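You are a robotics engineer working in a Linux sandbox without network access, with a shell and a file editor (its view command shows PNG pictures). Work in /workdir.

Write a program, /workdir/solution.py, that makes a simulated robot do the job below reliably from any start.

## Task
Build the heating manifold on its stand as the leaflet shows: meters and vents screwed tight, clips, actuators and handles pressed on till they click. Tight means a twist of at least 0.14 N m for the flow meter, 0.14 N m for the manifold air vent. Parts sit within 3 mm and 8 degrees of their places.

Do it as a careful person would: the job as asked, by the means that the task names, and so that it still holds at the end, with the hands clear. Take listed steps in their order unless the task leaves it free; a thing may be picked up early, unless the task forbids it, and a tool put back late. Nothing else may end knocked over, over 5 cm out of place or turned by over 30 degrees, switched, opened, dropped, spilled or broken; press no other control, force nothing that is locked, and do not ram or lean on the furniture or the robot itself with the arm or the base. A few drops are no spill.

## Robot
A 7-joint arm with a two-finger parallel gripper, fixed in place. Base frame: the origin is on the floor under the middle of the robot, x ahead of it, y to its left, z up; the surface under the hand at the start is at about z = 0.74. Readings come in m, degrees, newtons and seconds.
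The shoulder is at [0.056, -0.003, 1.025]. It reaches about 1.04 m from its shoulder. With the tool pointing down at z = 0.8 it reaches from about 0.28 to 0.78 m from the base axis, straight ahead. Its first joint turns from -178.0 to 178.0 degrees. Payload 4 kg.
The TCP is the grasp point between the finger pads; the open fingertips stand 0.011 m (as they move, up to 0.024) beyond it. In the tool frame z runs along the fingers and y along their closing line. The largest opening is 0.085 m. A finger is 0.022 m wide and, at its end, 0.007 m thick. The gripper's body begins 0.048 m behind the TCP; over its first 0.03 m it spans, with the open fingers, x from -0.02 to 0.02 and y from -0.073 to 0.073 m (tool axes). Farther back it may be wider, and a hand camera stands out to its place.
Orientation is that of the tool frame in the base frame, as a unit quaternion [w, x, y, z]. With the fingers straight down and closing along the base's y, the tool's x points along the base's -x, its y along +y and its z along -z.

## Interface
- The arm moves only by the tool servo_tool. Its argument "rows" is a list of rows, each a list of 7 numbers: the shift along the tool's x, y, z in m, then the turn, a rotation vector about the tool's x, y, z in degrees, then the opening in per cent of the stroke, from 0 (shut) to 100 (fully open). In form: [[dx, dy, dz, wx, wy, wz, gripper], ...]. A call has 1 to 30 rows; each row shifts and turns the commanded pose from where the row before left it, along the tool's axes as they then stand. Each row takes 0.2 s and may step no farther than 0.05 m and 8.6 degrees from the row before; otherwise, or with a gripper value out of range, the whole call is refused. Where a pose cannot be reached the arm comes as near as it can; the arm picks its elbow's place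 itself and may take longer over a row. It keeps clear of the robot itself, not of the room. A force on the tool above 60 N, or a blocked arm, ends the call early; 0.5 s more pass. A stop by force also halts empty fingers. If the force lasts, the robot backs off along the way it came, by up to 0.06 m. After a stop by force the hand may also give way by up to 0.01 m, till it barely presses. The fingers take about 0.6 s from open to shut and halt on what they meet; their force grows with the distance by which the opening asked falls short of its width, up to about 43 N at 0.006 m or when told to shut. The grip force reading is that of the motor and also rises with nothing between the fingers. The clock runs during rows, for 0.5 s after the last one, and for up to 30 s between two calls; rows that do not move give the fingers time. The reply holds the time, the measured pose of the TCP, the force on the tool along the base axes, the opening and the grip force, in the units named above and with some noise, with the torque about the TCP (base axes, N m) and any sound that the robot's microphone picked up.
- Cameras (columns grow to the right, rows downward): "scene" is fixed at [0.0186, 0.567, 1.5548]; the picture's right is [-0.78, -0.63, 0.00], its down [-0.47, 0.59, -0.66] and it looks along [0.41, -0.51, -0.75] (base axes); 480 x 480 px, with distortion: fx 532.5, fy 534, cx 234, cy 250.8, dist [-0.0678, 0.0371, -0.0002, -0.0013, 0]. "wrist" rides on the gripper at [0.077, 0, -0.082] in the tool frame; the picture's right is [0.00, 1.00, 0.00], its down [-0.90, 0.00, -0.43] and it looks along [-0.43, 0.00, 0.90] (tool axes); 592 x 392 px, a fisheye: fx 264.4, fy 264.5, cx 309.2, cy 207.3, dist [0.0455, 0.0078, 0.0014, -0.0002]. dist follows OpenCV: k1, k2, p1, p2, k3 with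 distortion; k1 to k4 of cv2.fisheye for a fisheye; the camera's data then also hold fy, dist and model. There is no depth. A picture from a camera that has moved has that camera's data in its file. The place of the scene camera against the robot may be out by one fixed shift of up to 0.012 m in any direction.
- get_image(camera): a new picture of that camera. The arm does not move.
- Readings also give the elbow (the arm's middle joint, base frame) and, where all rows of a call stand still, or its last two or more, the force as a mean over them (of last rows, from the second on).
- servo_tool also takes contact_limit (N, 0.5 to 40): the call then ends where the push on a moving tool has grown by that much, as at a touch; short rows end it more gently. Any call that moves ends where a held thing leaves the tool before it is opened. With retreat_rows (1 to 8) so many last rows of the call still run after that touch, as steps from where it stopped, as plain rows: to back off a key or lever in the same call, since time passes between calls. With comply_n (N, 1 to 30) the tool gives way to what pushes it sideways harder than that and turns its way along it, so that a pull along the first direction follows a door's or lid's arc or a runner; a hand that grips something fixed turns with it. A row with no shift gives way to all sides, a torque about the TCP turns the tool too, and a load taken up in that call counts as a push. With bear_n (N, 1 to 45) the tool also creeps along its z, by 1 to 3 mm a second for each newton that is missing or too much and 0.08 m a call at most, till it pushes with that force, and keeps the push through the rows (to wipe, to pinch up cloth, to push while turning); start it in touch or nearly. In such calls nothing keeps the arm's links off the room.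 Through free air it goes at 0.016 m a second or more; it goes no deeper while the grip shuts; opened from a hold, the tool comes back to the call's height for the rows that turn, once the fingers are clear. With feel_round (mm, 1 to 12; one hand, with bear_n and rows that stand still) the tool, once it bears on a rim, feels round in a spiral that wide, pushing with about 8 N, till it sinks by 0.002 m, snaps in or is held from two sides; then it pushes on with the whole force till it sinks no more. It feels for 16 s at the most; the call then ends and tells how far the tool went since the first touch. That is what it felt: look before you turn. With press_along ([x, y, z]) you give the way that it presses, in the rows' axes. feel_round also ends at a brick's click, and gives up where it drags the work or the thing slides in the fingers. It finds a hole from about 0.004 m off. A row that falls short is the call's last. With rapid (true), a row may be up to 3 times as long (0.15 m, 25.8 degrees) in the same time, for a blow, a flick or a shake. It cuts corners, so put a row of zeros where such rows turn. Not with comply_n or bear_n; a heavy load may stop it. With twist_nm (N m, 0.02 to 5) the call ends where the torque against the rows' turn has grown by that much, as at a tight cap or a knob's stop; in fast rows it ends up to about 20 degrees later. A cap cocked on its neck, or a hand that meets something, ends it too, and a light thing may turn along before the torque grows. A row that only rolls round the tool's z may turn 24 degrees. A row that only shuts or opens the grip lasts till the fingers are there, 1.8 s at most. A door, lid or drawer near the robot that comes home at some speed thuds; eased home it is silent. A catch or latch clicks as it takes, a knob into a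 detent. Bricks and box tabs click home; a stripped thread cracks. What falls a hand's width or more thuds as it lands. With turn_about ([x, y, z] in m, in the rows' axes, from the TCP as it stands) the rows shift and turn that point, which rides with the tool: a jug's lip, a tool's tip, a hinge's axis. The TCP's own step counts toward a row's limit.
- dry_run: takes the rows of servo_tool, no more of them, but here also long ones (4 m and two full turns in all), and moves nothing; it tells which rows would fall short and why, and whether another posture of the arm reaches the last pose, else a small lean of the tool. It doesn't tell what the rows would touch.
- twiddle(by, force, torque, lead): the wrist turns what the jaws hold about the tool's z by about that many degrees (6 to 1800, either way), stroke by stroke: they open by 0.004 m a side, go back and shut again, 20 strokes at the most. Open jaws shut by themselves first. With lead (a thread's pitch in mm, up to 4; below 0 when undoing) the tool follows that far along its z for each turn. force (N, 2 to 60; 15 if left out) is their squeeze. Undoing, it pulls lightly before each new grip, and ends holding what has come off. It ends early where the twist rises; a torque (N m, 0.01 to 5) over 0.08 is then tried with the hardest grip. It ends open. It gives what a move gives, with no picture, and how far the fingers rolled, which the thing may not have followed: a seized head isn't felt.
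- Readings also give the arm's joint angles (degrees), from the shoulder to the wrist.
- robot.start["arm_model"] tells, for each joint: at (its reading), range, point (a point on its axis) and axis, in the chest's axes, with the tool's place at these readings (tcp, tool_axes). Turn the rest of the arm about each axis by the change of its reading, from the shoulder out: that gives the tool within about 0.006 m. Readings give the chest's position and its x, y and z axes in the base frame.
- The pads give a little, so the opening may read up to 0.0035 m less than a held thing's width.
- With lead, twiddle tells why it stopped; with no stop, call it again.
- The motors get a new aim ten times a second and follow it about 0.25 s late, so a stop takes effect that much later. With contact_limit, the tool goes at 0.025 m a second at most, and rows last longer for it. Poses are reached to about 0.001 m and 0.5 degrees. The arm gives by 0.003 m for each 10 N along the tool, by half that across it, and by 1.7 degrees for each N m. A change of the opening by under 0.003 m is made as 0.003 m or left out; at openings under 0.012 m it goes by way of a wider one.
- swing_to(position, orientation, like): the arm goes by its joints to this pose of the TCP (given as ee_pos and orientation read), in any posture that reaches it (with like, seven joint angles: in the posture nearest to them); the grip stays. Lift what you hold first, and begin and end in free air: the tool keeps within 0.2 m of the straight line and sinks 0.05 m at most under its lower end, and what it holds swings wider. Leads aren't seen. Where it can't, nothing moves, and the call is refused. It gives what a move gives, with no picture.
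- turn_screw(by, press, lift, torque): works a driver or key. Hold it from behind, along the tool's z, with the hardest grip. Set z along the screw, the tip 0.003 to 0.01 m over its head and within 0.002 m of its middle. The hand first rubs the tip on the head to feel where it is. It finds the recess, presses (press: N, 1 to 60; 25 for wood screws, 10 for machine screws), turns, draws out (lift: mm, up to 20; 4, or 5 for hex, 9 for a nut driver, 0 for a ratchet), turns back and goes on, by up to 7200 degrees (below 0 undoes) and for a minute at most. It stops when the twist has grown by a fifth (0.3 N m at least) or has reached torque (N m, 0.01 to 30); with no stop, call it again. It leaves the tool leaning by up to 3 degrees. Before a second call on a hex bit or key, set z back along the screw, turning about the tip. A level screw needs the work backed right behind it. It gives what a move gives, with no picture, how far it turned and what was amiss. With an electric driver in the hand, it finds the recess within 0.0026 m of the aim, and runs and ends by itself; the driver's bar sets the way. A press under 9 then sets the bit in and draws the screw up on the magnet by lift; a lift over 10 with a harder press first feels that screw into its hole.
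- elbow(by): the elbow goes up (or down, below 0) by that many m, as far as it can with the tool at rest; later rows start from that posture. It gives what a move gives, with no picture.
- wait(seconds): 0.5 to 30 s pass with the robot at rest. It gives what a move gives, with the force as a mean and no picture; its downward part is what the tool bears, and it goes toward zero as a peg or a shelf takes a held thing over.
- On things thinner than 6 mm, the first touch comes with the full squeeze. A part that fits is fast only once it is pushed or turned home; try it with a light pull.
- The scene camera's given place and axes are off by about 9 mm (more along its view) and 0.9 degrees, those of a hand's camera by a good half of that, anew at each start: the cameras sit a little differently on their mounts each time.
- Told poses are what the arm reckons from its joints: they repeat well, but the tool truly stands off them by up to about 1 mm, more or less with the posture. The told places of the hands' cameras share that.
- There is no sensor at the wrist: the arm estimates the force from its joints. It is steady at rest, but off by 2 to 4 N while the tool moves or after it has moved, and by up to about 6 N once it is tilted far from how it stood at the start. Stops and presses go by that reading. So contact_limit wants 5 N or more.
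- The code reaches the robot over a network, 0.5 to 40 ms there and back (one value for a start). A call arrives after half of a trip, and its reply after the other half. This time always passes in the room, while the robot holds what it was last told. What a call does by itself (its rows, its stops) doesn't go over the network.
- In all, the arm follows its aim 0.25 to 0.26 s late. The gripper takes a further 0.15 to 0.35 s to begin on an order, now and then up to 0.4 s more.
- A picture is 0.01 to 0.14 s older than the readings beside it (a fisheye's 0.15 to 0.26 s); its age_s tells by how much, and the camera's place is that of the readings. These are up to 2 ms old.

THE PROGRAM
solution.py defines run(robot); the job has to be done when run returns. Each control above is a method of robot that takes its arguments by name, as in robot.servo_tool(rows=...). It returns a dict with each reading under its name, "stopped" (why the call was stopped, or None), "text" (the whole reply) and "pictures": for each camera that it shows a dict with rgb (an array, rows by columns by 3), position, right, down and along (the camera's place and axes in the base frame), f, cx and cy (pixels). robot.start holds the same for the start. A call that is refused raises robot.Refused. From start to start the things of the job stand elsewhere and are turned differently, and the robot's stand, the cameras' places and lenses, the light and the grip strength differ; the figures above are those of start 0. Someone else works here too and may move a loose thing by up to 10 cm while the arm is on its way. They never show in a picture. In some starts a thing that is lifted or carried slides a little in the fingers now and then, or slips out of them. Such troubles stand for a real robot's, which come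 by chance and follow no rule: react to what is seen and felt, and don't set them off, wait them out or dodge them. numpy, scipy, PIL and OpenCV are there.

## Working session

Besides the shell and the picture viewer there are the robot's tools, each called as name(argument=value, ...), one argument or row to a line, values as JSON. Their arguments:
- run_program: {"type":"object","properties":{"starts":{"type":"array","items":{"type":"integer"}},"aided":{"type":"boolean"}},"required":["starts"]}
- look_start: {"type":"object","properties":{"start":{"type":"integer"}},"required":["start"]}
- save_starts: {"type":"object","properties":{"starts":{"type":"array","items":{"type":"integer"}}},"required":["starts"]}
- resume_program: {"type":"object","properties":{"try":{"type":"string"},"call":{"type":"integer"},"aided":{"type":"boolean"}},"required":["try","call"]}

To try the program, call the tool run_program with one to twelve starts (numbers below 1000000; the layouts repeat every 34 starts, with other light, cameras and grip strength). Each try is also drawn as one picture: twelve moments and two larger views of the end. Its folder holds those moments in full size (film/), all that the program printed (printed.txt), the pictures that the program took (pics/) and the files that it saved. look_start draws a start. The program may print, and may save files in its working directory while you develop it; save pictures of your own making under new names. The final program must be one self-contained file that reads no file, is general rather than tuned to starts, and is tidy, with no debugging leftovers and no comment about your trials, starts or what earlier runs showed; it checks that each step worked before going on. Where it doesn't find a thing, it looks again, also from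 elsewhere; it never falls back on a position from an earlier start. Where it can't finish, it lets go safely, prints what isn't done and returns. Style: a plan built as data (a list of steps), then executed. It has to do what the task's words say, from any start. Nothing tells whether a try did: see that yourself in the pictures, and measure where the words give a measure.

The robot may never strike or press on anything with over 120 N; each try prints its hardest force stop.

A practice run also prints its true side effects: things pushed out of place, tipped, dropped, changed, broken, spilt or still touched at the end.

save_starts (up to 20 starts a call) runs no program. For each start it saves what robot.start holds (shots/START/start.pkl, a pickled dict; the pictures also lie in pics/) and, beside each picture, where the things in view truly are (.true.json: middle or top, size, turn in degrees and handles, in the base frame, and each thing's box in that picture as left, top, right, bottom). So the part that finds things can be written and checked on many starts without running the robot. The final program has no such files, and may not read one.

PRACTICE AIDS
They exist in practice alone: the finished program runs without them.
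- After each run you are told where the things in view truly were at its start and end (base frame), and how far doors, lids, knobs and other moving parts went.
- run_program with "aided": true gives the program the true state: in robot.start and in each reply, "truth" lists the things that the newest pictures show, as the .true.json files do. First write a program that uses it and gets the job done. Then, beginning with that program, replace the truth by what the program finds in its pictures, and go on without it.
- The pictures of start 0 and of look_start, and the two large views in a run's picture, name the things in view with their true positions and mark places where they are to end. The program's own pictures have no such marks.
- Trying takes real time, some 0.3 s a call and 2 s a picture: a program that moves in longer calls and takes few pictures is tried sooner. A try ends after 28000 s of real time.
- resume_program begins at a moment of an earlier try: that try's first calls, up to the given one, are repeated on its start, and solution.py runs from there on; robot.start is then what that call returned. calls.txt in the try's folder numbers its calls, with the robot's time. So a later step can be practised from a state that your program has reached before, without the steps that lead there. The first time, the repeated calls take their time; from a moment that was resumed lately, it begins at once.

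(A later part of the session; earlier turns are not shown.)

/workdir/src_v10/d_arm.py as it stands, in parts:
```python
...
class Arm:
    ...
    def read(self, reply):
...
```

```bash
cd /workdir; cat src/h_hand*; cat runs/051_start182/solution.py | tail -30; cat runs/051_start182/calls.txt | tail -5
```

```text
# ---------------------------------------------------------------- picking up and setting down

TIGHT = 0.2                             # N m
GENTLY, SLACK = 3 * MM, 8               # how far under its width a small part is gripped; the least force of a grip (N)


class Stuck(Setback):
    """A part stays where it is under a light pull."""


class Load:
    """What the fingers hold, with its pose H in the tool frame. Where its edges showed as it was gripped tells how it slides."""

    def __init__(self, thing, width, H, view, bodies):
        self.thing, self.width, shape = thing, width, thing.kind.shape
        others = [*bodies, *((fingers, view.tool) for fingers in finger_shapes(round(view.width / MM)))]
        if lean_of(view.tool) < 15:
            H = self.as_seen(H, view, lambda _: others)
        points, pixels, normals, change, _ = outline(shape, view.tool @ H, view, others, 1.5)
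        offsets, scores = edge_profiles(view, pixels, normals, 0 * change, 2.5)
        plain = scores[:, 0] > 0.15
        self.points, self.normals = apply(inverse(view.tool @ H), points[plain]), normals[plain]
        self.H, self.bias, self.down = H, normals[plain] * offsets[plain, :1], -view.tool[2, :3]

    def as_seen(self, H, view, others):
        """H, or where the picture plainly shows the thing to stand along the pads."""
        def tried(offset, play):
            T = view.tool @ at(offset) @ H
            return fit(self.thing.kind.shape, T, [view], (play, 0.35, 0, 0, 0, 0), others, (5, 3), view.tool[:3, :3])

        T, support = max((tried(offset, 0.35) for offset in (0, -3, 3, -6, 6)), key=lambda result: result[1])
        log('  grip', self.thing.kind.name, round(tried(0, 0)[1], 2), round(support, 2), round((inverse(view.tool) @ T - H)[0, 3] / MM, 1)) if support > tried(0, 0)[1] + 0.1 else 0  # DBG
        return shift((inverse(view.tool) @ T - H)[0, 3]) @ H if support > tried(0, 0)[1] + 0.2 else H

    def traced(self, view, H, play):
        """The pose near H in which the edges show again, and the share of them that do. play: how unsure H is."""
        pads, gone = Z * fingertip(self.width) * 0.7, np.zeros(3)
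        stiffness = len(self.points) / 40 / (play * np.array([MM, MM, np.radians(2)])) ** 2
        for reach in (5, 3):
            points = apply(view.tool @ H, self.points)
            pixels = view.project(points)
            gain = np.stack([((view.project(points + e * 1e-4) - pixels) * self.normals).sum(1) / 1e-4 for e in view.tool[:3, :3].T], 1)
            J = np.c_[gain[:, 0], gain[:, 2], np.cross(apply(H, self.points) - pads, gain)[:, 1]]
            profiles = edge_profiles(view, pixels + self.bias, self.normals, np.zeros((len(points), 3)), reach)
            x, support = agree(J, *profiles, stiffness, -gone, reach / 2)
            H, gone = nudged(H, np.array([x[0], 0, x[1], 0, x[2], 0]), pads), gone + x
        return H, float(support.mean())

    @property
    def dangles(self):
        """Whether it is a bar held by a port, which swings far under its own weight."""
        return self.thing.kind in BARS.values() and abs(self.H[1, 0]) > 0.9

    def swung(self, view):
        """The pose that shows best among all swings about the pads."""
        hand, pads = [(shape, view.tool) for shape in hand_in_view(round(view.width / MM))], apply(self.H, Z * 25 * MM)
        starts = [view.tool @ nudged(self.H, np.r_[0, 0, 0, Y * np.radians(swing)], pads) for swing in range(-72, 73, 6)]
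        fits = [fit(self.thing.kind.shape, T, [view], (1.5, 0.3, 1.5, 0.3, 2, 0.3), lambda _: hand, (6, 3), view.tool[:3, :3]) for T in starts]
        log('  swung', [round(f[1], 2) for f in fits])  # DBG
        return inverse(view.tool) @ max(fits, key=lambda result: result[1])[0]

    def follow(self, view):
        """Bring the pose up to date, if the picture plainly shows that the load has slid down or turned."""
        if self.dangles and self.traced(view, self.H, 0.1)[1] < 0.4:
            self.H = self.swung(view)
            return
        if len(self.points) < 20:
            return
        pads, down = Z * fingertip(self.width) * 0.7, -view.tool[2, :3]
        slides = [unit(way * (1, 0, 1)) * MM * length for way in (down, self.down) for length in (0, 2.5, 5, 7.5, 10)]
        before, best = self.H, self.traced(view, self.H, 0.1)[1] + 0.05
        still = best - 0.05  # DBG
        for slide, swing in itertools.product(np.unique(np.round(slides, 4), axis=0), (0, -8, 8, -16, 16)):
            H, support = self.traced(view, nudged(before, np.r_[slide, Y * np.radians(swing)], pads), 0.7)
            support -= 0.006 * (np.linalg.norm(slide) / MM + abs(swing))
            if support > best:
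                self.H, best = H, support
        self.down = down
        kind = self.thing.kind  # DBG
        log('  inhand', kind.name, len(self.points), round(still, 2), *([] if self.H is before else ['SLID', round(best, 2), np.round((apply(self.H @ inverse(before), pads) - pads) / MM, 1), np.round(Rotation.from_matrix((self.H @ inverse(before))[:3, :3]).as_rotvec(degrees=True)[1], 1)]))  # DBG
        keep('inhand', kind.name, before, self.H, self.width)  # DBG


class Hand:
    def __init__(self, arm, scene):
        self.arm, self.scene, self.load = arm, scene, None

    def reach_round(self, thing, grasp):
        """Bring the open fingers round a thing, after a last look at it."""
        arm, scene = self.arm, self.scene
        arm.travel(scene.terrain(), shift(z=HOVER) @ thing.T @ grasp.G, grasp.joints)
        arm.jaws(grasp.opening)
        now = scene.rejudged(thing, [scene.study(scene.view())])
        moved = np.linalg.norm(apply(now.T, grasp.G[:3, 3]) - apply(thing.T, grasp.G[:3, 3]))
        log('  hover', thing.kind.name, round(now.sure, 2), round(now.seen, 2), np.round((now.centre - thing.centre) / MM, 1), round(angle(now.T[:3, 0], thing.T[:3, 0]), 1))  # DBG
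        if now.sure < GONE / 2 and now.seen > 0.3 and thing.on_bench or now.sure > GONE and moved > 6 * MM:
            raise Setback(f"the {thing.kind.name} is not where it was")
        if now.sure > GONE:
            thing.T = now.T
        goal = thing.T @ grasp.G
        arm.settle(shift(z=0.03) @ goal)
        if arm.lower(0.03) and arm.tool[2, 3] > goal[2, 3] + 3 * MM:
            raise Setback("the fingers meet something")
        arm.hold()

    def grip(self, opening):
        """Close the fingers to an opening, and all the way if they are slack there."""
        self.arm.jaws(opening)
        self.arm.hold(2)
        if opening and self.arm.squeeze < SLACK:
            self.grip(0)

    def pick(self, thing, grasp):
        arm, small = self.arm, thing.kind in SMALL_PARTS
        self.reach_round(thing, grasp)
        x, _, z = (inverse(arm.tool) @ thing.T @ grasp.G)[:3, 3]
        self.grip(grasp.width - GENTLY if small and thing.on_bench else 0)
        if not -5 * MM < arm.width - grasp.width < 3 * MM:
            if arm.width < 3 * MM:
                self.scene.missed(thing)
            arm.jaws(grasp.opening)
            raise Setback(f"the fingers did not close well on the {thing.kind.name}")
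        self.load = Load(thing, grasp.width, shift(x, 0, z) @ inverse(grasp.G), self.scene.view(), self.scene.bodies(thing))
        keep('grip', thing.kind.name, self.load.H, self.scene.mount)  # DBG
        arm.load = apply(self.load.H, thing.kind.shape.skin(10))
        self.scene.forget(thing)
        self.draw_up(0.015, *((6, 0.7 * MM) if small and not thing.on_bench else (20, 5 * MM)))
        arm.rise(0.04)
        self.check_load()
        if self.load.dangles:
            self.look_at_load()

    def draw_up(self, height, pull, step):
        """Lift the load, but leave it where it is if that takes more than a pull."""
        thing, T = self.load.thing, self.arm.tool @ self.load.H
        if self.arm.move(shift(z=height) @ self.arm.aim, step, contact_limit=pull) and not self.slipped():
            self.let_go(T)
            raise Stuck(f"the {thing.kind.name} is stuck")
        self.check_load()

    def slipped(self):
        if self.arm.opening and self.arm.squeeze < SLACK:
            self.grip(self.arm.opening)
        return self.arm.width < self.load.width - 7 * MM

    def check_load(self):
        if self.slipped():
            raise Setback(f"the {self.load.thing.kind.name} has slipped out")

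    def look_at_load(self):
        """See how the load sits between the fingers now. Returns the view."""
        view = self.scene.view()
        self.check_load()
        self.load.follow(view)
        self.arm.load = apply(self.load.H, self.load.thing.kind.shape.skin(10))
        return view

    def carry(self, T, joints, height):
        """Take the load to a height over a pose. Returns a view from there."""
        self.arm.travel(self.scene.terrain(), shift(z=height + 0.01) @ T @ inverse(self.load.H), joints)
        return self.look_at_load()

    def lower_to(self, T, height, beyond):
        """Lower the load from a height over a pose till it bears, or that far beyond. Returns how far over the pose it stays."""
        goal = T @ inverse(self.load.H)
        width = self.load.width
        if np.isinf(self.scene.terrain().strain((shift(z=3 * MM) @ goal)[None], width, width + PLAY)[0][0]):
            raise Setback("the hand has no room there, as it now holds the part")
        self.arm.settle(shift(z=height) @ goal)
        touched = self.arm.lower(height + beyond)
        self.arm.hold(3)
        self.check_load()
        log('  set', self.load.thing.kind.name, touched, np.round((self.arm.tool - goal)[:3, 3] / MM, 1), self.arm.force, self.arm.heard)  # DBG
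        return self.arm.tool[2, 3] - goal[2, 3]

    def let_go(self, T):
        """Leave the load in a pose, and lift the hand off it."""
        thing = self.load.thing
        self.arm.jaws(self.load.width + PLAY * 1.4)
        self.arm.hold(2)
        thing.T, self.load, self.arm.load = T, None, NO_LOAD
        self.scene.things.append(thing)
        self.arm.rise(0.06, 0.012)

    def put_down(self, T, joints):
        self.carry(T, joints, 0.025)
        if self.lower_to(T, 0.02, 0.012) > 8 * MM:
            raise Setback("something is in the way on the bench")
        self.let_go(T)

    def shift_thing(self, thing, move):
        self.pick(thing, move.grasp)
        self.put_down(move.T, move.joints)
        thing.tries = 0

    def shove(self, thing, shove):
        """Slide a thing over the bench."""
        arm = self.arm
        arm.jaws(0)
        self.scene.mishaps.append(shove.first)
        arm.travel(self.scene.terrain(), shift(z=HOVER) @ shove.first, shove.joints)
        arm.jaws(shove.opening)
        arm.settle(shift(z=0.025) @ shove.first)
        if not arm.lower(0.025) or arm.tool[2, 3] < shove.first[2, 3] + 2 * MM:
            trail, entry = [arm.aim], (shove.at_part - shove.first)[:3, 3]
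            if not (entry.any() and arm.move(pose(entry) @ arm.aim, 0.004, contact_limit=8)):
                trail = (self.drag if shove.opening else self.push)(thing, shove, trail)
            for stop in reversed(trail):
                arm.move(shift(z=MM) @ stop, 0.006, contact_limit=12)
        arm.rise(0.06, 0.01)

    def push(self, thing, shove, trail):
        """Push a thing along with the shut fingertips. Returns the poses by which these came, to go back by."""
        arm, start, skin = self.arm, self.arm.aim, apply(thing.T, thing.kind.shape.skin(4))
        leads = np.outer(np.arange(40) * MM, unit(shove.way))
        lead = leads[(finger_shapes(0)[0].outside(apply(inverse(shove.at_part), skin - leads[:, None])).min(1) < 0).argmax()]
        arm.move(pose(lead + shove.way + Z * MM) @ start, 0.004, contact_limit=12)
        thing.T = pose((arm.tool - start)[:3, 3] * (1, 1, 0) - lead) @ thing.T
        return trail + [start]

    def drag(self, thing, shove, trail):
        """Pinch a thing, draw it along and let go. Returns the poses to go back by: none, unless the pinch was empty."""
        arm, start = self.arm, self.arm.aim
        self.grip(0)
        if arm.width > 2 * MM:
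            self.grip(max(arm.width - 2 * MM, 0))
            with contextlib.suppress(Setback):
                arm.move(pose(shove.way + Z * MM) @ start, 0.004, contact_limit=12)
            thing.T, trail = pose((arm.tool - start)[:3, 3] * (1, 1, 0)) @ thing.T, []
        arm.jaws(shove.opening)
        arm.hold(2)
        return trail

    def feel_in(self):
        """Let the load feel round for its hole. Returns how far it sank."""
        arm, before = self.arm, self.arm.tool[2, 3]
        arm.hold(10, bear_n=8, feel_round=3, press_along=(-arm.tool[2, :3]).tolist())
        arm.aim = arm.tool
        arm.hold(2)
        return before - arm.tool[2, 3]

    def slide_down(self, T):
        """Let go of a ring that is cocked on its tube and push it to a pose with the fingertips. Returns whether it is there."""
        arm, gap = self.arm, 19 * MM
        self.let_go(T)
        goal = pose(apply(T, Z * (RING_HEIGHT * MM + fingertip(gap))), arm.tool[:3, :3])
        arm.settle(shift(z=0.05) @ goal)
        arm.jaws(gap)
        there = arm.lower(0.056) and abs(arm.tool[2, 3] - goal[2, 3]) < 3 * MM
        log('  slid', there, np.round((arm.tool - goal)[:3, 3] / MM, 1))  # DBG
        arm.rise(0.06, 0.012)
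        return there

    def bear_down(self, thing):
        """Press on a part with the shut fingertips, harder and harder, till it clicks. Returns whether they met it."""
        arm, rolls = self.arm, (90, 270) if thing.kind in HANDLES.values() else (0, 90, 180, 270)
        top = apply(thing.T, Z * (1 - thing.kind.shape.cast(Z, -Z[None])[0][0])) + Z * fingertip(0)
        tools = np.array([pose(top) @ turn(Z, heading(thing.T[:3, 0]) + roll) @ DOWN for roll in rolls])
        cost, joints = self.scene.terrain(thing).strain(shift(z=3 * MM) @ tools, 0, 0)
        k = (cost + np.abs(joints - arm.joints).sum(1) / 400).argmin()
        if np.isinf(cost[k]):
            raise Setback(f"no room to press the {thing.kind.name}")
        arm.jaws(0)
        arm.travel(self.scene.terrain(), shift(z=0.025) @ tools[k], joints[k])
        arm.settle(shift(z=0.015) @ tools[k])
        arm.lower(0.021, 6)
        met = arm.tool[2, 3] > tools[k, 2, 3] - 4 * MM
        log('  touch', thing.kind.name, np.round((arm.tool - tools[k])[:3, 3] / MM, 1))  # DBG
        for force in range(15, 46, 6):
            if met and "snap" not in arm.heard and "pop" not in arm.heard:
                arm.hold(8, bear_n=force)
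        log('  press', thing.kind.name, np.round((arm.tool - tools[k])[:3, 3] / MM, 1), arm.force, arm.heard)  # DBG
        arm.rise(0.06)
        return met

    def press(self, thing):
        """Press a part on. A click after a pop may be that of another part, and does not count."""
        if not self.bear_down(thing):
            self.scene.forget(thing)
            raise Setback(f"the {thing.kind.name} is not on its seat")
        if "snap" not in self.arm.heard or "pop" in self.arm.heard:
            raise Setback(f"the {thing.kind.name} does not click")

    def screw(self, thing):
        """Turn a part in from above till the twist tells that it is tight."""
        arm, terrain = self.arm, self.scene.terrain(thing)
        ways = grasps(thing, terrain, lean=0)
        tight = [np.isinf(terrain.strain(np.array([thing.T @ at(z=-5) @ way.G @ turn(Z, roll) for roll in (-45, -20, 20, 45)]),
                                         way.width, way.width + 0.01)[0]).sum() for way in ways]
        if not ways:
            raise Setback(f"no room to turn the {thing.kind.name}")
        way = ways[np.argmin(tight)]
        self.reach_round(thing, way)
        z = arm.tool[2, 3]  # DBG
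        for _ in range(4):
            stopped = arm.order(arm.robot.twiddle, by=1080, force=15, torque=TIGHT, lead=1.5)["stopped"]
            if stopped:
                break
        log('  screw', thing.kind.name, min(tight), stopped, round((arm.tool[2, 3] - z) / MM, 1), arm.heard)  # DBG
        arm.aim = arm.tool
        arm.jaws(way.width + PLAY * 1.4)
        arm.hold(2)
        arm.rise(0.06, 0.012)
        if "torque asked" not in (stopped or ""):
            raise Setback(f"the {thing.kind.name} does not get tight")

    def lay_down(self):
        """Leave the load on a free spot of the bench, in whichever rest the present grip allows."""
        scene, load = self.scene, self.load
        self.look_at_load()
        held = [Grasp(inverse(load.H), load.width, 0, joints=self.arm.joints)]
        moves_by_drop = (move_aside(load.thing, at(z=drop) @ scene.stand.T, scene.terrain(), held) for drop in (0, 3, 7, 15))
        move = next(filter(None, moves_by_drop), None)
        if move is None:
            raise Setback(f"no place to lay the {load.thing.kind.name} down")
        self.put_down(move.T, move.joints)

    def back_off(self):
        self.arm.aim = self.arm.tool
        if self.arm.tool[2, 3] < self.scene.terrain().under(self.arm.tool[:3, 3], 44) + 0.07:
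            self.arm.rise(0.05, 0.01)

    def stand_clear(self):
        if self.load:
            self.recover([])
        self.scene.look_at(self.scene.stand.centre, 0.4)

    def recover(self, seats):
        """After a setback: rise clear, lay down what the fingers still hold, or look for it, also on the seats."""
        arm, scene = self.arm, self.scene
        for _ in range(3):
            if not (self.load and self.slipped()):
                scene.mishaps += [arm.bound_for, arm.tool]
            self.back_off()
            if self.load and not self.slipped():
                with contextlib.suppress(*TROUBLES):
                    self.lay_down()
            if not self.load:
                return
            if self.slipped():
                break
        else:
            arm.lower(arm.tool[2, 3] - BENCH)
            if not self.slipped():
                return self.let_go(arm.tool @ self.load.H)
            self.back_off()
        kind, self.load, arm.load = self.load.thing.kind, None, NO_LOAD
        scene.search_for(kind, np.r_[arm.tool[:2, 3], BENCH], seats)
    print(robot.start["text"])
    if robot.start["time_s"] > 10:
        return
    arm = Arm(robot)
    head = np.array([-0.04, 0.14, 1.5])
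    for eye in ((0.25, -0.1, 1.45), (0.1, -0.25, 1.5), (0.3, 0.05, 1.3), (0.3, 0.3, 1.3), (0.15, 0.45, 1.45), (0.0, 0.5, 1.5), (0.25, 0.35, 1.55)):
        best = None
        to = unit(head - eye)
        for tilt in itertools.product((0, 20, -20, 40, -40), repeat=2):
            for roll in range(0, 360, 45):
                x = unit(np.cross(to, Z))
                T = pose(eye, np.c_[x, np.cross(to, x), to]) @ turn(X, tilt[0]) @ turn(Y, tilt[1]) @ turn(Z, roll) @ inverse(CAMERA)
                q, cost = (a[0] for a in postures(T[None]))
                for qq, c in zip(q, cost):
                    elbow = tool_and_forearm(qq[None])[1][0]
                    c = c + np.abs(tilt).sum() / 30 + 10 * (np.linalg.norm(elbow - head, axis=1).min() < 0.27)
                    if np.isfinite(c) and (best is None or c < best[0]):
                        best = c, T, qq
        if best is None or best[0] > 9:
            print("none", eye)
            continue
        try:
            mid = np.array([best[2][0] * 0 - 10, 35, 0, 60, 0, 60, 0.])
            arm.swing(tool_and_forearm(mid[None])[0][0], mid)
            arm.swing(best[1], best[2])
        except Setback as e:
            print(eye, e)
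        robot.wait(seconds=0.6)
        robot.get_image(camera="wrist")
        print(eye, arm.joints)
1248 2204.4 s get_image
1249 2205.9 s servo_tool
1250 2207.2 s servo_tool
1251 2208.4 s servo_tool
1252 2210.0 s swing_to
```

```bash
cd /workdir; cat dev/proxy.py; grep -h "swing_to" runs/044_start105/log.txt | head -5; grep -h -B1 -A3 "REFUSED swing_to" runs/044_start1*/log.txt | cut -c1-330 | head -70
```

```text
import pickle
STD=('time_s','ee_pos','orientation','contact_force','moment','gripper_width','gripper_force','joint angles','elbow','chest position','chest axes','mean force',"joints allow a turn about the tool's z of",'stops so far','truth')
LOG=open('log.txt','w')
import time
T0=time.time()
def log(*a): print(*a,*(['wall %d cpu %d'%(time.time()-T0,time.process_time())] if str(a[0]) in('DONE','LEAF','CALIB') else []),file=LOG,flush=True)
KEEP=open('keep.pkl','wb'); NPIC=[0]
def keep(*a): pickle.dump((NPIC[0]-1,)+a,KEEP); KEEP.flush()
class Proxy:
    def __init__(s,robot): s.r=robot; s.start=robot.start; s.Refused=robot.Refused; s.n=0; s.last=robot.start; s.D=[]; s.f=open('pics.pkl','wb')
    def __getattr__(s,name):
        def call(**kw):
            import sys
            f=sys._getframe(1); names=[]
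            while f and len(names)<5:
                if f.f_code.co_name not in ('rows','call','<lambda>','<genexpr>'): names.append(f.f_code.co_name)
                f=f.f_back
            who='<'.join(n for n in names[:3])
            try: r=getattr(s.r,name)(**kw)
            except s.Refused as e: log('REFUSED',name,who,e,s.last['joint angles'],s.last['ee_pos'],{k:np.round(v,3).tolist() for k,v in kw.items() if k!='rows'}); raise
            s.n+=1
            if name=='get_image':
                pickle.dump(dict(tag=who,pic=r['pictures'][kw['camera']],p=np.array(s.last['ee_pos']),w=s.last['gripper_width'],n=s.n,truth=r.get('truth')),s.f); s.f.flush(); s.D.append(0); NPIC[0]+=1
                log(s.n,'PIC',len(s.D)-1,who); return r
            s.last=r
            ex=[l for l in r['text'].split('\n') if l.split(':')[0] not in STD]
            if name!='wait' or ex: log(s.n,name[:5],who,r['time_s'],np.round(np.array(r['ee_pos'])*1000,1),'F',r['contact_force'],*(['q',np.int32(np.round(r['joint angles'])).tolist()] if name=='swing_to' else []),'w',r['gripper_width'],r['gripper_force'],*['%s=%s'%x for x in kw.items() if x[0] in('bear_n','feel_round','by')],*[e.replace('the force on the tool changed by as much as was asked','TOUCH').split('; the commanded pose now')[0][:330] for e in ex])
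            return r
        return call

RESUME=('',-1)
def resumed(job):
    if not RESUME[0]: return False
    import glob
    f=open(sorted(glob.glob('/workdir/runs/'+RESUME[0]+'*'))[0]+'/keep.pkl','rb')
    while True:
        rec=pickle.load(f)
        if rec[1]=='scene' and len(rec[4])==RESUME[1]: break
    kinds=[STAND,LEAFLET_ROOM,*BARS.values(),*FITTINGS,*SMALL_PARTS]; sc=job.scene; sc.unknown=[]; sc.mount=rec[3]
    sc.things=[Thing(min([k for k in kinds if k.name==n],key=lambda k:abs(k.shape.radius-r)),T,loose=l) for n,r,T,l in rec[2]]; sc.stand=sc.things[0]; sc.unknown=[(BEYOND_BENCH,sc.stand.T)]
    job.done={STEPS[i]:sc.things[j] for i,j in rec[4].items()}; job.arm.robot.n=rec[5]
    return True

_build=Job.build
def build(job):
    if resumed(job):
        job.scene.survey=lambda:None
    _build(job)
Job.build=build
REFUSED swing_to swing<travel<carry it found no way there; nothing moved [-77.7, 31.1, 2.9, 125.3, -36.3, 58.6, -19.8] [0.2479, -0.1844, 0.86] {'position': [0.351, -0.418, 0.848], 'orientation': [-0.109, 0.875, 0.235, 0.408], 'like': [-80.915, 52.421, -0.0, 85.724, -48.522, 72.764, 139.263]}
REFUSED swing_to swing<travel<carry it found no way there; nothing moved [-15.3, 63.4, 15.7, 30.9, 13.5, 113.3, 23.9] [0.5352, -0.29, 0.9478] {'position': [0.482, -0.302, 0.81], 'orientation': [-0.281, 0.704, 0.54, 0.366], 'like': [-56.885, 70.03, -0.0, 55.088, -37.886, 96.741, 142.179]}
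188 servo order<move<travel 346.0 [ 247.9 -184.4  860. ] F [0.8, 0.8, -1.9] w 0.0511 18.4
REFUSED swing_to swing<travel<carry it found no way there; nothing moved [-77.7, 31.1, 2.9, 125.3, -36.3, 58.6, -19.8] [0.2479, -0.1844, 0.86] {'position': [0.351, -0.418, 0.848], 'orientation': [-0.109, 0.875, 0.235, 0.408], 'like': [-80.915, 52.421, -0.0, 85.724, -48.522, 72.764, 139.263]}
189 swing swing<swing<travel 350.8 [ 302.5 -307.   851.3] F [-1.2, 0.9, -2.3] q [-80, 42, 1, 106, -42, 65, 60] w 0.0511 18.3
190 swing swing<swing<travel 355.5 [ 351.7 -417.3  848.6] F [0.0, 1.3, -3.2] q [-82, 53, -2, 86, -47, 72, 138] w 0.0511 18.3
191 servo order<move<travel 356.8 [ 351.9 -417.9  808.4] F [-1.0, 0.6, -1.5] w 0.0511 18.3
--
1495 servo order<move<travel 2787.9 [ 535.2 -290.   947.8] F [1.1, 1.1, -2.2] w 0.0401 18.2
REFUSED swing_to swing<travel<carry it found no way there; nothing moved [-15.3, 63.4, 15.7, 30.9, 13.5, 113.3, 23.9] [0.5352, -0.29, 0.9478] {'position': [0.482, -0.302, 0.81], 'orientation': [-0.281, 0.704, 0.54, 0.366], 'like': [-56.885, 70.03, -0.0, 55.088, -37.886, 96.741, 142.179]}
1496 swing swing<swing<travel 2791.9 [ 479.4 -291.1  832.5] F [0.5, 0.6, -1.9] q [-36, 66, 7, 43, -11, 105, 82] w 0.0401 18.1
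1497 swing swing<swing<travel 2795.6 [ 482.8 -301.7  810.2] F [-0.1, 2.3, -4.3] q [-58, 70, -3, 55, -36, 96, 141] w 0.0401 18.1
1499 PIC 215 view<look_at_load<carry
--
959 servo order<move<rise 1484.8 [555.7 326.6 821.8] F [-0.8, -1.3, -1.6] w 0.0139 19.6
REFUSED swing_to swing<travel<carry it found no way there; nothing moved [17.5, 46.5, 0.6, 117.8, 54.1, -41.9, -16.3] [0.5557, 0.3266, 0.8218] {'position': [0.667, 0.115, 0.92], 'orientation': [0.212, 0.731, 0.634, 0.142], 'like': [18.671, 33.511, -0.0, 92.829, 30.934, 32.355, 39.92]}
960 swing swing<swing<travel 1487.8 [665.4 212.4 846.5] F [-1.7, -1.6, -2.0] q [17, 40, -1, 105, 43, -4, 12] w 0.0139 19.8
961 swing swing<swing<travel 1490.4 [666.9 115.8 920.5] F [-0.6, -1.7, -2.7] q [17, 34, -2, 92, 32, 33, 39] w 0.0139 19.6
962 swing swing<travel<carry 1492.6 [625.3  34.1 969. ] F [0.6, -1.9, -1.9] q [20, 34, 0, 82, 35, 63, 52] w 0.0139 19.8
--
1111 servo order<move<travel 1877.3 [703.9 255.3 982.2] F [-1.3, -0.9, -3.8] w 0.0139 19.9
REFUSED swing_to swing<travel<carry it found no way there; nothing moved [14.8, 33.9, 5.9, 91.1, 113.5, -29.8, -93.2] [0.7039, 0.2553, 0.9822] {'position': [0.742, -0.149, 1.132], 'orientation': [0.073, 0.817, -0.321, 0.473], 'like': [-0.196, 22.95, 2.95, 88.05, 56.75, 26.6, -82.987]}
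REFUSED swing_to swing<swing<travel it found no way there; nothing moved [14.8, 33.9, 5.9, 91.1, 113.5, -29.8, -93.2] [0.7039, 0.2553, 0.9822] {'position': [0.809, 0.056, 1.103], 'orientation': [-0.025, 0.856, 0.02, 0.516], 'like': [7.302, 28.425, 4.425, 89.575, 85.125, -1.6, -88.094]}
1112 swing swing<swing<swing 1879.9 [ 778.1  167.8 1051.5] F [0.3, -2.0, -1.6] q [12, 31, 6, 90, 100, -16, -92] w 0.0139 19.5
1113 swing swing<swing<swing 1881.5 [ 809.1   56.  1103.4] F [-2.0, -3.3, -3.2] q [5, 28, 1, 90, 88, 0, -89] w 0.0139 19.6
1114 swing swing<swing<travel 1883.5 [ 742.3 -148.3 1132.2] F [0.2, -1.6, -1.4] q [-1, 23, 2, 88, 57, 27, -83] w 0.0139 19.5
--
1572 servo order<move<rise 2855.5 [ 412.1 -502.3  820.5] F [-0.5, -1.4, -2.5] w 0.04 17.3
REFUSED swing_to swing<travel<carry it found no way there; nothing moved [-36.3, 50.3, -1.0, 110.5, -67.4, -46.2, 22.2] [0.4121, -0.5023, 0.8205] {'position': [0.462, -0.511, 0.826], 'orientation': [0.089, -0.474, 0.844, -0.235], 'like': [-55.357, 43.852, -0.0, 93.558, -27.586, 16.178, -41.282]}
1573 swing swing<swing<travel 2858.3 [ 488.4 -518.   812.6] F [0.1, -1.1, -1.0] q [-46, 47, -1, 102, -48, -15, -9] w 0.04 17.3
1574 swing swing<swing<travel 2860.9 [ 462.1 -511.3  825.8] F [-1.9, -1.3, -1.5] q [-55, 44, 0, 94, -28, 16, -41] w 0.04 17.1
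1575 swing swing<travel<carry 2863.8 [ 405.  -489.1  829.8] F [1.2, -1.8, -2.8] q [-64, 45, 2, 85, -32, 44, -49] w 0.04 17.3
--
972 servo order<move<rise 1569.6 [ 619.6 -151.3  818. ] F [-1.0, 0.0, 0.8] w 0.0499 18.9
REFUSED swing_to swing<travel<carry it found no way there; nothing moved [-38.4, 49.1, -0.9, 105.2, 93.7, -45.4, -34.3] [0.6196, -0.1513, 0.818] {'position': [0.582, -0.408, 0.839], 'orientation': [0.057, 0.839, -0.481, 0.247], 'like': [-36.618, 43.354, -0.0, 91.54, 10.882, 16.219, -32.732]}
973 swing swing<swing<travel 1572.7 [ 654.2 -372.6  843.1] F [-1.2, 1.1, 1.7] q [-38, 46, -2, 98, 51, -14, -32] w 0.0499 18.8
974 swing swing<swing<travel 1575.8 [ 582.5 -407.8  838.7] F [1.1, -1.3, 0.5] q [-36, 43, 0, 91, 10, 17, -32] w 0.0499 19.3
975 swing swing<travel<carry 1578.0 [ 567.2 -294.6  849.5] F [-2.1, -0.9, -0.1] q [-36, 42, 0, 84, -16, 46, -47] w 0.0499 19.6
--
2058 servo order<move<rise 3635.9 [ 540.1 -216.3  822.9] F [-0.6, 1.2, -0.7] w 0.04 20.7
REFUSED swing_to swing<travel<carry it found no way there; nothing moved [-3.3, 41.3, 1.1, 121.2, -74.5, -37.0, 23.5] [0.5401, -0.2163, 0.8229] {'position': [0.614, -0.195, 0.824], 'orientation': [0.171, -0.672, 0.707, -0.135], 'like': [-26.12, 40.146, -0.0, 100.391, -36.988, 21.686, -34.268]}
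2059 swing swing<swing<travel 3639.0 [ 621.2 -188.3  809.3] F [-2.0, -0.5, 0.1] q [-15, 41, 1, 111, -55, -8, -6] w 0.04 20.1
2060 swing swing<swing<travel 3641.4 [ 614.4 -194.8  824.1] F [-1.1, -0.1, 0.3] q [-26, 40, 1, 100, -38, 22, -33] w 0.04 20.9
2061 swing swing<travel<carry 3643.4 [ 576.2 -209.5  824.3] F [-0.4, -0.3, -0.9] q [-37, 45, 0, 91, -40, 48, -42] w 0.04 20.1
--
1542 servo order<move<travel 2872.4 [570.6   5.1 949.7] F [1.5, -0.7, -1.6] w 0.0 36.5
REFUSED swing_to swing<travel<reach_round it found no way there; nothing moved [6.5, 25.4, -3.8, 95.4, 21.1, 50.7, 68.0] [0.5706, 0.0051, 0.9497] {'position': [0.585, 0.028, 0.946], 'orientation': [0.099, 0.892, -0.239, 0.37], 'like': [22.247, 23.388, -0.0, 118.106, -100.299, -34.64, 60.031]}
1543 swing swing<swing<travel 2876.1 [647.3 199.1 974.5] F [1.7, -1.9, -0.1] q [13, 24, -4, 107, -36, 8, 61] w 0.0 37.1
1544 swing swing<swing<travel 2879.9 [584.9  28.1 946.6] F [1.7, -1.6, 0.1] q [23, 23, 1, 118, -100, -34, 60] w 0.0 37.1
1545 servo order<move<travel 2882.1 [586.   28.1 826.3] F [1.6, -1.9, -1.5] w 0.0 37.2
--
1349 servo order<move<travel 2396.7 [472.  244.2 906.8] F [-0.2, 0.3, -1.8] w 0.0288 16.3
REFUSED swing_to swing<travel<carry it found no way there; nothing moved [65.9, 21.4, 29.4, 129.2, -82.8, -8.1, 79.3] [0.472, 0.2442, 0.9068] {'position': [0.592, 0.15, 0.992], 'orientation': [-0.318, 0.902, -0.278, 0.092], 'like': [-1.617, 23.3, 0.0, 101.075, -49.226, 44.659, 0.206]}
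REFUSED swing_to swing<swing<travel it found no way there; nothing moved [65.9, 21.4, 29.4, 129.2, -82.8, -8.1, 79.3] [0.472, 0.2442, 0.9068] {'position': [0.549, 0.249, 0.937], 'orientation': [-0.197, 0.95, 0.004, 0.244], 'like': [32.142, 22.35, 14.7, 115.137, -66.013, 18.279, 39.753]}
1350 swing swing<swing<swing 2398.4 [511.2 257.1 917.7] F [0.8, 1.2, -1.9] q [47, 21, 20, 123, -74, 4, 60] w 0.0288 16.3
1351 swing swing<swing<swing 2399.9 [549.9 248.4 936.9] F [-0.3, 0.3, -1.4] q [32, 22, 15, 115, -65, 19, 40] w 0.0288 16.4
1352 swing swing<swing<travel 2403.0 [591.9 149.5 992.7] F [0.5, 0.7, -1.1] q [-2, 23, 0, 101, -49, 45, 0] w 0.0288 16.6
--
458 servo order<move<travel 773.8 [229.6 139.3 860.4] F [1.8, -2.6, -1.7] w 0.0512 17.0
REFUSED swing_to swing<travel<carry it found no way there; nothing moved [40.7, 32.7, -1.0, 114.7, 2.3, 67.5, 0.7] [0.2296, 0.1393, 0.8604] {'position': [0.306, 0.315, 0.841], 'orientation': [0.231, 0.768, -0.444, 0.4], 'like': [77.43, 55.816, -0.0, 84.733, 33.72, 86.585, -154.493]}
459 swing swing<swing<travel 778.5 [285.5 200.6 846.3] F [2.1, -4.1, -1.4] q [59, 44, 0, 100, 18, 77, -77] w 0.0512 16.7
460 swing swing<swing<travel 783.1 [305.5 315.4 840.6] F [2.7, -2.8, -0.5] q [79, 56, 3, 85, 32, 86, -153] w 0.0512 17.1
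461 servo order<move<travel 784.4 [306.1 315.2 800.9] F [2.6, -3.2, 0.8] w 0.0512 16.5
--
1242 servo order<move<travel 2221.4 [ 547.1  325.9 1020.4] F [1.2, -1.0, -0.1] w 0.0285 16.5
REFUSED swing_to swing<travel<carry it found no way there; nothing moved [10.8, 21.5, -6.9, 112.9, 91.1, -32.4, -60.8] [0.5471, 0.3259, 1.0204] {'position': [0.606, -0.241, 1.011], 'orientation': [0.15, 0.927, -0.245, 0.239], 'like': [-15.338, 23.257, -0.0, 93.353, 27.573, 37.885, -32.355]}
REFUSED swing_to swing<swing<travel it found no way there; nothing moved [10.8, 21.5, -6.9, 112.9, 91.1, -32.4, -60.8] [0.5471, 0.3259, 1.0204] {'position': [0.724, -0.003, 1.046], 'orientation': [0.054, 0.89, 0.092, 0.444], 'like': [-2.269, 22.379, -3.45, 103.127, 59.337, 2.742, -46.577]}
1243 swing swing<swing<swing 2223.1 [ 680.6  175.9 1039.9] F [1.3, -1.5, 0.7] q [4, 22, -6, 108, 75, -15, -54] w 0.0285 17.5
1244 swing swing<swing<swing 2224.8 [ 723.5   -3.  1045.9] F [1.1, -0.7, 0.5] q [-1, 22, -2, 103, 57, 2, -45] w 0.0285 16.4
1245 swing swing<swing<travel 2227.3 [ 605.3 -240.8 1010.4] F [2.0, -2.7, -0.9] q [-17, 23, -2, 93, 29, 38, -33] w 0.0285 16.3
--
1008 servo order<move<rise 1670.7 [109.4 529.  819.3] F [-1.8, -0.7, -1.9] w 0.0499 18.5
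```

```bash
cd /workdir; cat > tmp/sw.py <<'EOF'
import glob,re,numpy as np
rows=[];big=0;n=0
for f in sorted(glob.glob('/workdir/runs/0[34]*/log.txt')):
    L=open(f).read().split('\n'); prev=None
    for i,l in enumerate(L):
        m=re.match(r'(\d+) swing (\S+) ([\d.]+) \[(.*?)\] F .* q \[(.*?)\]',l)
        if m:
            n+=1
            cur=(int(m[1]),float(m[3]),np.array(m[5].split(','),float),np.array(m[4].split(),float),m[2])
            if prev and cur[0]==prev[0]+1:
                d=np.abs(cur[2]-prev[2]); rows.append((d.max(),cur[1]-prev[1],f.split('/')[-2],cur[0],prev[2],cur[2],m[2],np.linalg.norm(cur[3]-prev[3])))
            prev=cur
            if 'stopped' in l: print(f.split('/')[-2],l[:300])
print(n,len(rows))
A=np.array([(r[0],r[1]) for r in rows])
for lo in range(0,180,15):
    s=A[(A[:,0]>=lo)&(A[:,0]<lo+15)]
    if len(s): print(lo,len(s),np.round(np.percentile(s[:,1],[0,10,50,90,100]),1))
p=np.polyfit(A[:,0],A[:,1],1); print(p)
for r in sorted(rows,key=lambda r:-(r[1]-np.polyval(p,r[0])))[:25]: print(r[2],r[3],r[0],round(r[1],1),np.int32(r[4]),np.int32(r[5]),r[6])
print([r[0] for r in rows if r[0]>170])
EOF
./py -m tmp.sw | cut -c1-260
```

```text
030_start23 442 swing swing<travel<carry 743.8 [ 472.5 -354.8  855.9] F [0.9, 1.9, -1.5] q [-62, 59, -2, 65, -37, 85, 134] w 0.0 27.3 stopped: the held thing left the tool; the commanded pose is now the measured one
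030_start23 549 swing swing<swing<travel 914.1 [518.8 477.7 887.1] F [0.3, 0.7, -0.6] q [72, 41, 30, 102, -66, 3, 22] w 0.0355 2.7 heard: thud stopped: the held thing left the tool; the commanded pose is now the measured one
030_start5 528 swing swing<travel<carry 860.8 [ 459.7 -191.   827.4] F [0.1, -0.2, 1.0] q [-20, 35, 5, 103, 0, 44, 55] w 0.0229 3.6 stopped: the held thing left the tool; the commanded pose is now the measured one
030_start5 1211 swing swing<travel<carry 1915.7 [ 554.5 -199.7  817.5] F [-0.1, -0.5, 0.4] q [-20, 44, 3, 86, -2, 50, -126] w 0.0 35.9 stopped: the held thing left the tool; the commanded pose is now the measured one
031_start2 455 swing swing<swing<travel 855.6 [525.9 419.1 818. ] F [-1.0, -3.6, 1.2] q [56, 62, -1, 55, 34, 76, 52] w 0.0128 2.6 stopped: the held thing left the tool; the commanded pose is now the measured one
031_start7 836 swing swing<travel<carry 1511.8 [ 499.4 -340.4  836.3] F [0.0, 2.4, 1.5] q [-40, 45, 0, 79, -6, 57, -27] w 0.0276 2.5 stopped: the held thing left the tool; the commanded pose is now the measured one
032_start5 211 swing swing<swing<travel 360.8 [302.7 561.2 818.8] F [-1.0, 0.1, 1.9] q [82, 52, -2, 79, 46, 55, 65] w 0.0 16.9 stopped: the held thing left the tool; the commanded pose is now the measured one
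032_start6 439 swing swing<travel<carry 682.9 [582.2 241.  906.2] F [0.1, -1.9, 0.8] q [24, 43, -2, 70, 1, 68, 44] w 0.034 3.0 heard: thud stopped: the held thing left the tool; the commanded pose is now the measured one
032_start6 474 swing swing<travel<carry 734.3 [530.8 376.1 835.9] F [-1.5, -1.9, -1.1] q [56, 39, 18, 107, -18, 4, -30] w 0.0024 2.8 stopped: the held thing left the tool; the commanded pose is now the measured one
032_start6 528 swing swing<travel<carry 821.1 [ 674.3 -377.3  851.9] F [-3.1, -0.9, -2.5] q [-29, 48, 0, 78, 15, 26, 152] w 0.0192 2.9 stopped: the held thing left the tool; the commanded pose is now the measured one
032_start7 535 swing swing<travel<carry 840.0 [ 379.2 -163.5  875.1] F [1.2, -0.5, 1.0] q [-47, 40, -1, 96, -23, 76, 125] w 0.0045 2.7 heard: thud stopped: the held thing left the tool; the commanded pose is now the measured one
038_start15 181 swing swing<travel<carry 325.3 [ 517.9  317.3 1012.1] F [-0.2, -1.5, -1.7] q [34, 36, 0, 63, 0, 81, 55] w 0.0 34.6 stopped: the held thing left the tool; the commanded pose is now the measured one
038_start16 1297 swing swing<swing<travel 2530.2 [ 516.4 -145.8  832.5] F [-0.1, -0.7, 2.6] q [-37, 52, 1, 80, -33, 77, 129] w 0.0367 0.1 stopped: the held thing left the tool; the commanded pose is now the measured one
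038_start32 708 swing swing<travel<carry 1117.8 [ 544.7 -135.7  951.7] F [1.2, 1.9, 1.5] q [-17, 31, -2, 83, 1, 66, 15] w 0.0464 0.0 heard: thud stopped: the held thing left the tool; the commanded pose is now the measured one
038_start32 1106 swing swing<travel<carry 1929.1 [468.5 390.4 845.6] F [-2.4, -0.3, 1.1] q [35, 74, 3, 25, -21, 113, -33] w 0.0116 0.1 stopped: the held thing left the tool; the commanded pose is now the measured one
038_start32 1375 swing swing<travel<carry 2414.1 [429.3  76.9 944. ] F [-1.7, 1.0, 0.2] q [16, 26, 5, 95, -1, 74, 6] w 0.0252 0.1 heard: thud stopped: the held thing left the tool; the commanded pose is now the measured one
038_start6 539 swing swing<swing<travel 860.3 [ 589.5 -516.9  925.6] F [-5.2, -2.5, -2.1] q [-60, 44, -10, 90, -92, 17, 18] w 0.0476 0.1 heard: thud stopped: the held thing left the tool; the commanded pose is now the measured one
038_start6 616 swing swing<swing<travel 968.7 [ 464.1 -415.4  815.5] F [-0.8, -0.8, -0.5] q [-32, 62, -3, 58, 32, 81, 22] w 0.0479 0.0 stopped: the held thing left the tool; the commanded pose is now the measured one
038_start7 1554 swing swing<travel<carry 2871.7 [ 592.  -309.1  812.4] F [-2.6, -0.1, -0.4] q [-30, 51, -2, 71, 6, 54, 140] w 0.0369 0.0 stopped: the held thing left the tool; the commanded pose is now the measured one
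039_start42 455 swing swing<travel<carry 774.7 [ 549.2 -267.9  798.1] F [-1.6, -1.6, -0.5] q [-28, 48, 1, 81, -1, 51, -30] w 0.0472 0.1 stopped: the held thing left the tool; the commanded pose is now the measured one
039_start48 1093 swing swing<travel<carry 1924.8 [632.6 263.4 819.2] F [0.1, -2.3, 1.2] q [30, 61, 2, 48, 10, 78, 55] w 0.0247 0.0 stopped: the held thing left the tool; the commanded pose is now the measured one
039_start48 1180 swing swing<travel<carry 2054.9 [460.3 267.4 827.4] F [-0.5, -0.5, -0.1] q [48, 33, 3, 130, -53, -22, -133] w 0.0252 0.1 stopped: the held thing left the tool; the commanded pose is now the measured one
039_start52 903 swing swing<travel<carry 1533.1 [399.5 336.7 843.7] F [2.4, -2.0, 2.2] q [52, 59, 0, 59, 12, 95, 33] w 0.0112 0.0 stopped: the held thing left the tool; the commanded pose is now the measured one
040_start53 960 swing swing<swing<swing 1663.0 [ 468.  -396.3  829.5] F [-0.7, 1.7, 0.3] q [-34, 38, 2, 116, -68, -17, 12] w 0.0108 0.1 stopped: the held thing left the tool; the commanded pose is now the measured one
040_start53 1441 swing swing<swing<travel 2670.7 [ 432.6 -342.4  823.4] F [-0.5, -0.1, -0.1] q [-23, 45, -2, 99, 51, 52, 39] w 0.0364 0.1 stopped: the held thing left the tool; the commanded pose is now the measured one
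040_start57 770 swing swing<travel<carry 1205.7 [ 574.5 -155.2  945.4] F [0.1, 2.1, -0.7] q [-17, 36, 0, 75, 0, 69, -55] w 0.0472 0.0 heard: thud stopped: the held thing left the tool; the commanded pose is now the measured one
040_start57 1200 swing swing<travel<carry 1939.4 [533.4 268.3 921.2] F [1.1, -0.3, 1.0] q [30, 37, 0, 77, 0, 65, -62] w 0.01 0.2 stopped: the held thing left the tool; the commanded pose is now the measured one
040_start57 1264 swing swing<travel<carry 2025.8 [367.8 423.1 870.8] F [-0.7, -0.7, 2.2] q [67, 59, 0, 54, 23, 96, 45] w 0.01 0.0 stopped: the held thing left the tool; the commanded pose is now the measured one
040_start57 2405 swing swing<travel<look_at 3897.8 [ 480.8 -127.7  928. ] F [0.4, 0.1, 0.6] q [-19, 25, -2, 98, 0, 58, 92] w 0.0 31.0 stopped: the held thing left the tool; the commanded pose is now the measured one
040_start60 508 swing swing<travel<carry 819.8 [ 567.7 -517.1  821.4] F [-0.8, 0.1, 0.5] q [-31, 74, -1, 31, 40, 80, 0] w 0.0475 0.1 stopped: the held thing left the tool; the commanded pose is now the measured one
040_start60 888 swing swing<travel<carry 1438.5 [622.8 163.8 893.7] F [2.7, -8.5, 2.6] q [18, 44, 2, 68, -1, 67, 112] w 0.0475 0.0 heard: thud stopped: the held thing left the tool; the commanded pose is now the measured one
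040_start61 213 swing swing<travel<carry 422.8 [707.3 305.4 820.2] F [1.5, -1.9, -0.4] q [23, 72, 1, 22, -6, 86, -91] w 0.0473 0.1 stopped: the held thing left the tool; the commanded pose is now the measured one
040_start61 531 swing swing<travel<carry 932.8 [175.9 533.3 852.1] F [6.5, -2.7, 2.2] q [76, 42, -3, 81, 3, 56, 67] w 0.0487 1.2 stopped: the held thing left the tool; the commanded pose is now the measured one
041_start15 253 swing swing<swing<travel 429.8 [450.4 294.5 958.4] F [-2.2, 0.1, -0.5] q [36, 29, -1, 85, 1, 66, 46] w 0.0 34.7 stopped: the held thing left the tool; the commanded pose is now the measured one
041_start15 552 swing swing<swing<travel 916.4 [430.9 312.2 957.6] F [-0.5, -1.5, -0.9] q [39, 28, -1, 86, 0, 66, 50] w 0.0 34.5 heard: thud stopped: the held thing left the tool; the commanded pose is now the measured one
042_start101 1278 swing swing<travel<bear_down 2237.8 [439.3 317.6 907.8] F [1.3, -1.7, -0.8] q [37, 31, -3, 91, 0, 56, 7] w 0.0 31.0 stopped: the force on the tool passed its limit at 73 N (the readings are from after the stop); the commanded pose is now the 
042_start77 299 swing swing<travel<carry 527.1 [634. -13. 937.] F [-0.4, -7.5, -0.5] q [-2, 54, 1, 42, -1, 98, -5] w 0.0475 0.0 heard: thud stopped: the held thing left the tool; the commanded pose is now the measured one
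042_start83 875 swing swing<travel<carry 1394.0 [626.1 226.3 917.7] F [-4.1, 9.2, 1.1] q [21, 47, 0, 59, -1, 74, 117] w 0.0465 0.1 heard: thud stopped: the held thing left the tool; the commanded pose is now the measured one
044_start110 362 swing swing<travel<carry 654.2 [ 519.2 -393.9  808.8] F [-0.2, 0.4, -0.4] q [-44, 45, 0, 119, 15, -31, -10] w 0.0481 0.2 stopped: the held thing left the tool; the commanded pose is now the measured one
044_start110 1961 swing swing<swing<travel 3498.0 [ 590.7 -184.1  817.1] F [0.3, -1.1, -0.3] q [-36, 44, 0, 99, -56, 40, 1] w 0.0372 0.1 stopped: the held thing left the tool; the commanded pose is now the measured one
044_start117 432 swing swing<travel<carry 745.1 [600.9  12.1 962.4] F [3.7, 0.2, 0.9] q [1, 35, 0, 73, 0, 72, 29] w 0.0072 0.0 heard: thud stopped: the held thing left the tool; the commanded pose is now the measured one
044_start117 747 swing swing<travel<carry 1231.0 [ 569.2 -187.8  802.9] F [-0.4, 1.5, 0.5] q [-19, 48, -1, 82, 6, 53, 57] w 0.0475 0.2 stopped: the held thing left the tool; the commanded pose is now the measured one
044_start128 1300 swing swing<travel<carry 2401.7 [563.9 226.  944.4] F [1.1, -3.0, 0.3] q [15, 27, 4, 98, -38, 43, -29] w 0.0253 0.2 heard: thud stopped: the held thing left the tool; the commanded pose is now the measured one
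044_start129 252 swing swing<travel<carry 482.9 [475.3 339.7 915.3] F [-1.6, 0.0, 1.2] q [38, 37, -1, 79, 1, 64, 96] w 0.0 23.1 stopped: the held thing left the tool; the commanded pose is now the measured one
18395 3538
0 116 [0.8 1.2 1.3 1.5 2.1]
15 1077 [1.3 1.6 1.9 2.1 3.3]
30 627 [1.9 2.2 2.6 3.  3.9]
45 430 [2.6 3.  3.3 3.6 7.2]
60 246 [3.3 3.7 4.  4.5 6.9]
75 270 [4.2 4.6 5.  5.2 6.2]
90 451 [5.1 5.3 5.5 5.9 6.4]
105 218 [5.9 6.  6.3 6.6 7.8]
120 77 [6.6 6.7 7.1 7.4 7.6]
135 23 [7.4 7.5 7.8 8.1 8.3]
150 3 [8.2 8.2 8.3 8.8 8.9]
[0.05000133 0.75712174]
040_start54 1036 54.0 7.2 [ 50  25  -2 120  69 -29  45] [ 22  11  -1 113 102 -30  99] swing<swing<travel
042_start99 1112 61.0 6.9 [ 41  24   0 118  81 -30  33] [ 24  17  -2 106 106 -28  94] swing<travel<carry
039_start44 969 70.0 6.9 [-23  22  -8 120  74 -27  45] [ -9  19  -2 113  98 -40 115] swing<swing<travel
044_start110 479 66.0 6.2 [ 38  36  -1 104  21  17  52] [ 21  39   0 127  50 -40 -14] swing<travel<carry
038_start4 1065 46.0 5.1 [ 23  21   0 112 -31  32 -21] [ 54  12   1 128 -31 -11  25] swing<travel<carry
031_start21 1400 112.0 7.8 [ 21  59   1  56 -16  51   7] [  14   52    1   80  -50   25 -105] swing<swing<travel
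040_start54 619 71.0 5.7 [  8  51   0  72 -34  33 -31] [ 10  38   3 120 -52 -38  20] swing<travel<carry
039_start46 1590 62.0 5.1 [  0  32 -29 118  34  12  45] [ -7  49  -2 125  53 -50  -4] swing<travel<carry
038_start32 493 85.0 6.2 [-52  41   2  87  21  36  -4] [-63  35  -1 129  74 -49 -18] swing<travel<carry
039_start47 267 32.0 3.5 [ 30  35  -2 116  69 -13   5] [ 49  36  -1 106  40  17  37] swing<swing<travel
030_start21 268 40.0 3.9 [55 12  1 85  0 83 78] [15 42  1 81 -1 57 76] swing<travel<look_at
031_start21 944 84.0 6.1 [ 31  30   3  90 -14  49 -66] [  37   28    3   92   -7   43 -150] swing<swing<travel
042_start97 955 29.0 3.3 [ 52  18   0 120  86 -20  64] [ 39  12  -2 117  99 -14  93] swing<swing<travel
031_start2 456 33.0 3.4 [56 62 -1 55 34 76 52] [39 47 -2 59  1 74 49] swing<travel<look_at
039_start46 1022 34.0 3.4 [ 85  41 -10 101 -75 -11  12] [ 68  37  -1  93 -63  23 -22] swing<swing<travel
031_start21 878 29.0 3.1 [60 44 -3 67 -2 70 73] [ 54  39  -2  80  -1  70 102] swing<travel<look_at
042_start97 896 39.0 3.6 [  74   33   -1   94  -45    4 -144] [  72   21   -1  119  -80  -35 -130] swing<swing<travel
042_start69 1155 32.0 3.2 [ 40  28   3 111 -65  -3   5] [  8  29  -1 100 -51  23 -27] swing<swing<travel
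031_start21 83 23.0 2.7 [47 31  0 96  5 49 85] [ 24  40   2  83 -12  41  76] swing<travel<look_at
040_start58 316 23.0 2.7 [ 26  26   0 104 -10  54 -38] [ 45  23   2 102  13  37 -41] swing<travel<carry
038_start8 708 29.0 3.0 [-36  43   0  92  11  17 -33] [-36  42   1  84 -16  46 -48] swing<travel<carry
042_start97 954 29.0 3.0 [ 62  23  -2 122  74 -24  35] [ 52  18   0 120  86 -20  64] swing<swing<travel
031_start7 1068 33.0 3.2 [ 15  25   2  92  12  60 134] [ 48  36  -3  84  40  70 142] swing<travel<look_at
040_start58 629 47.0 3.9 [  5  34  -1 104   0   5  34] [  0  35  -1 130  37 -42 -10] swing<travel<carry
042_start68 532 57.0 4.4 [ 62  25   0  95   0  60 -87] [  76   70    2   57   34   96 -144] swing<travel<carry
[]
```

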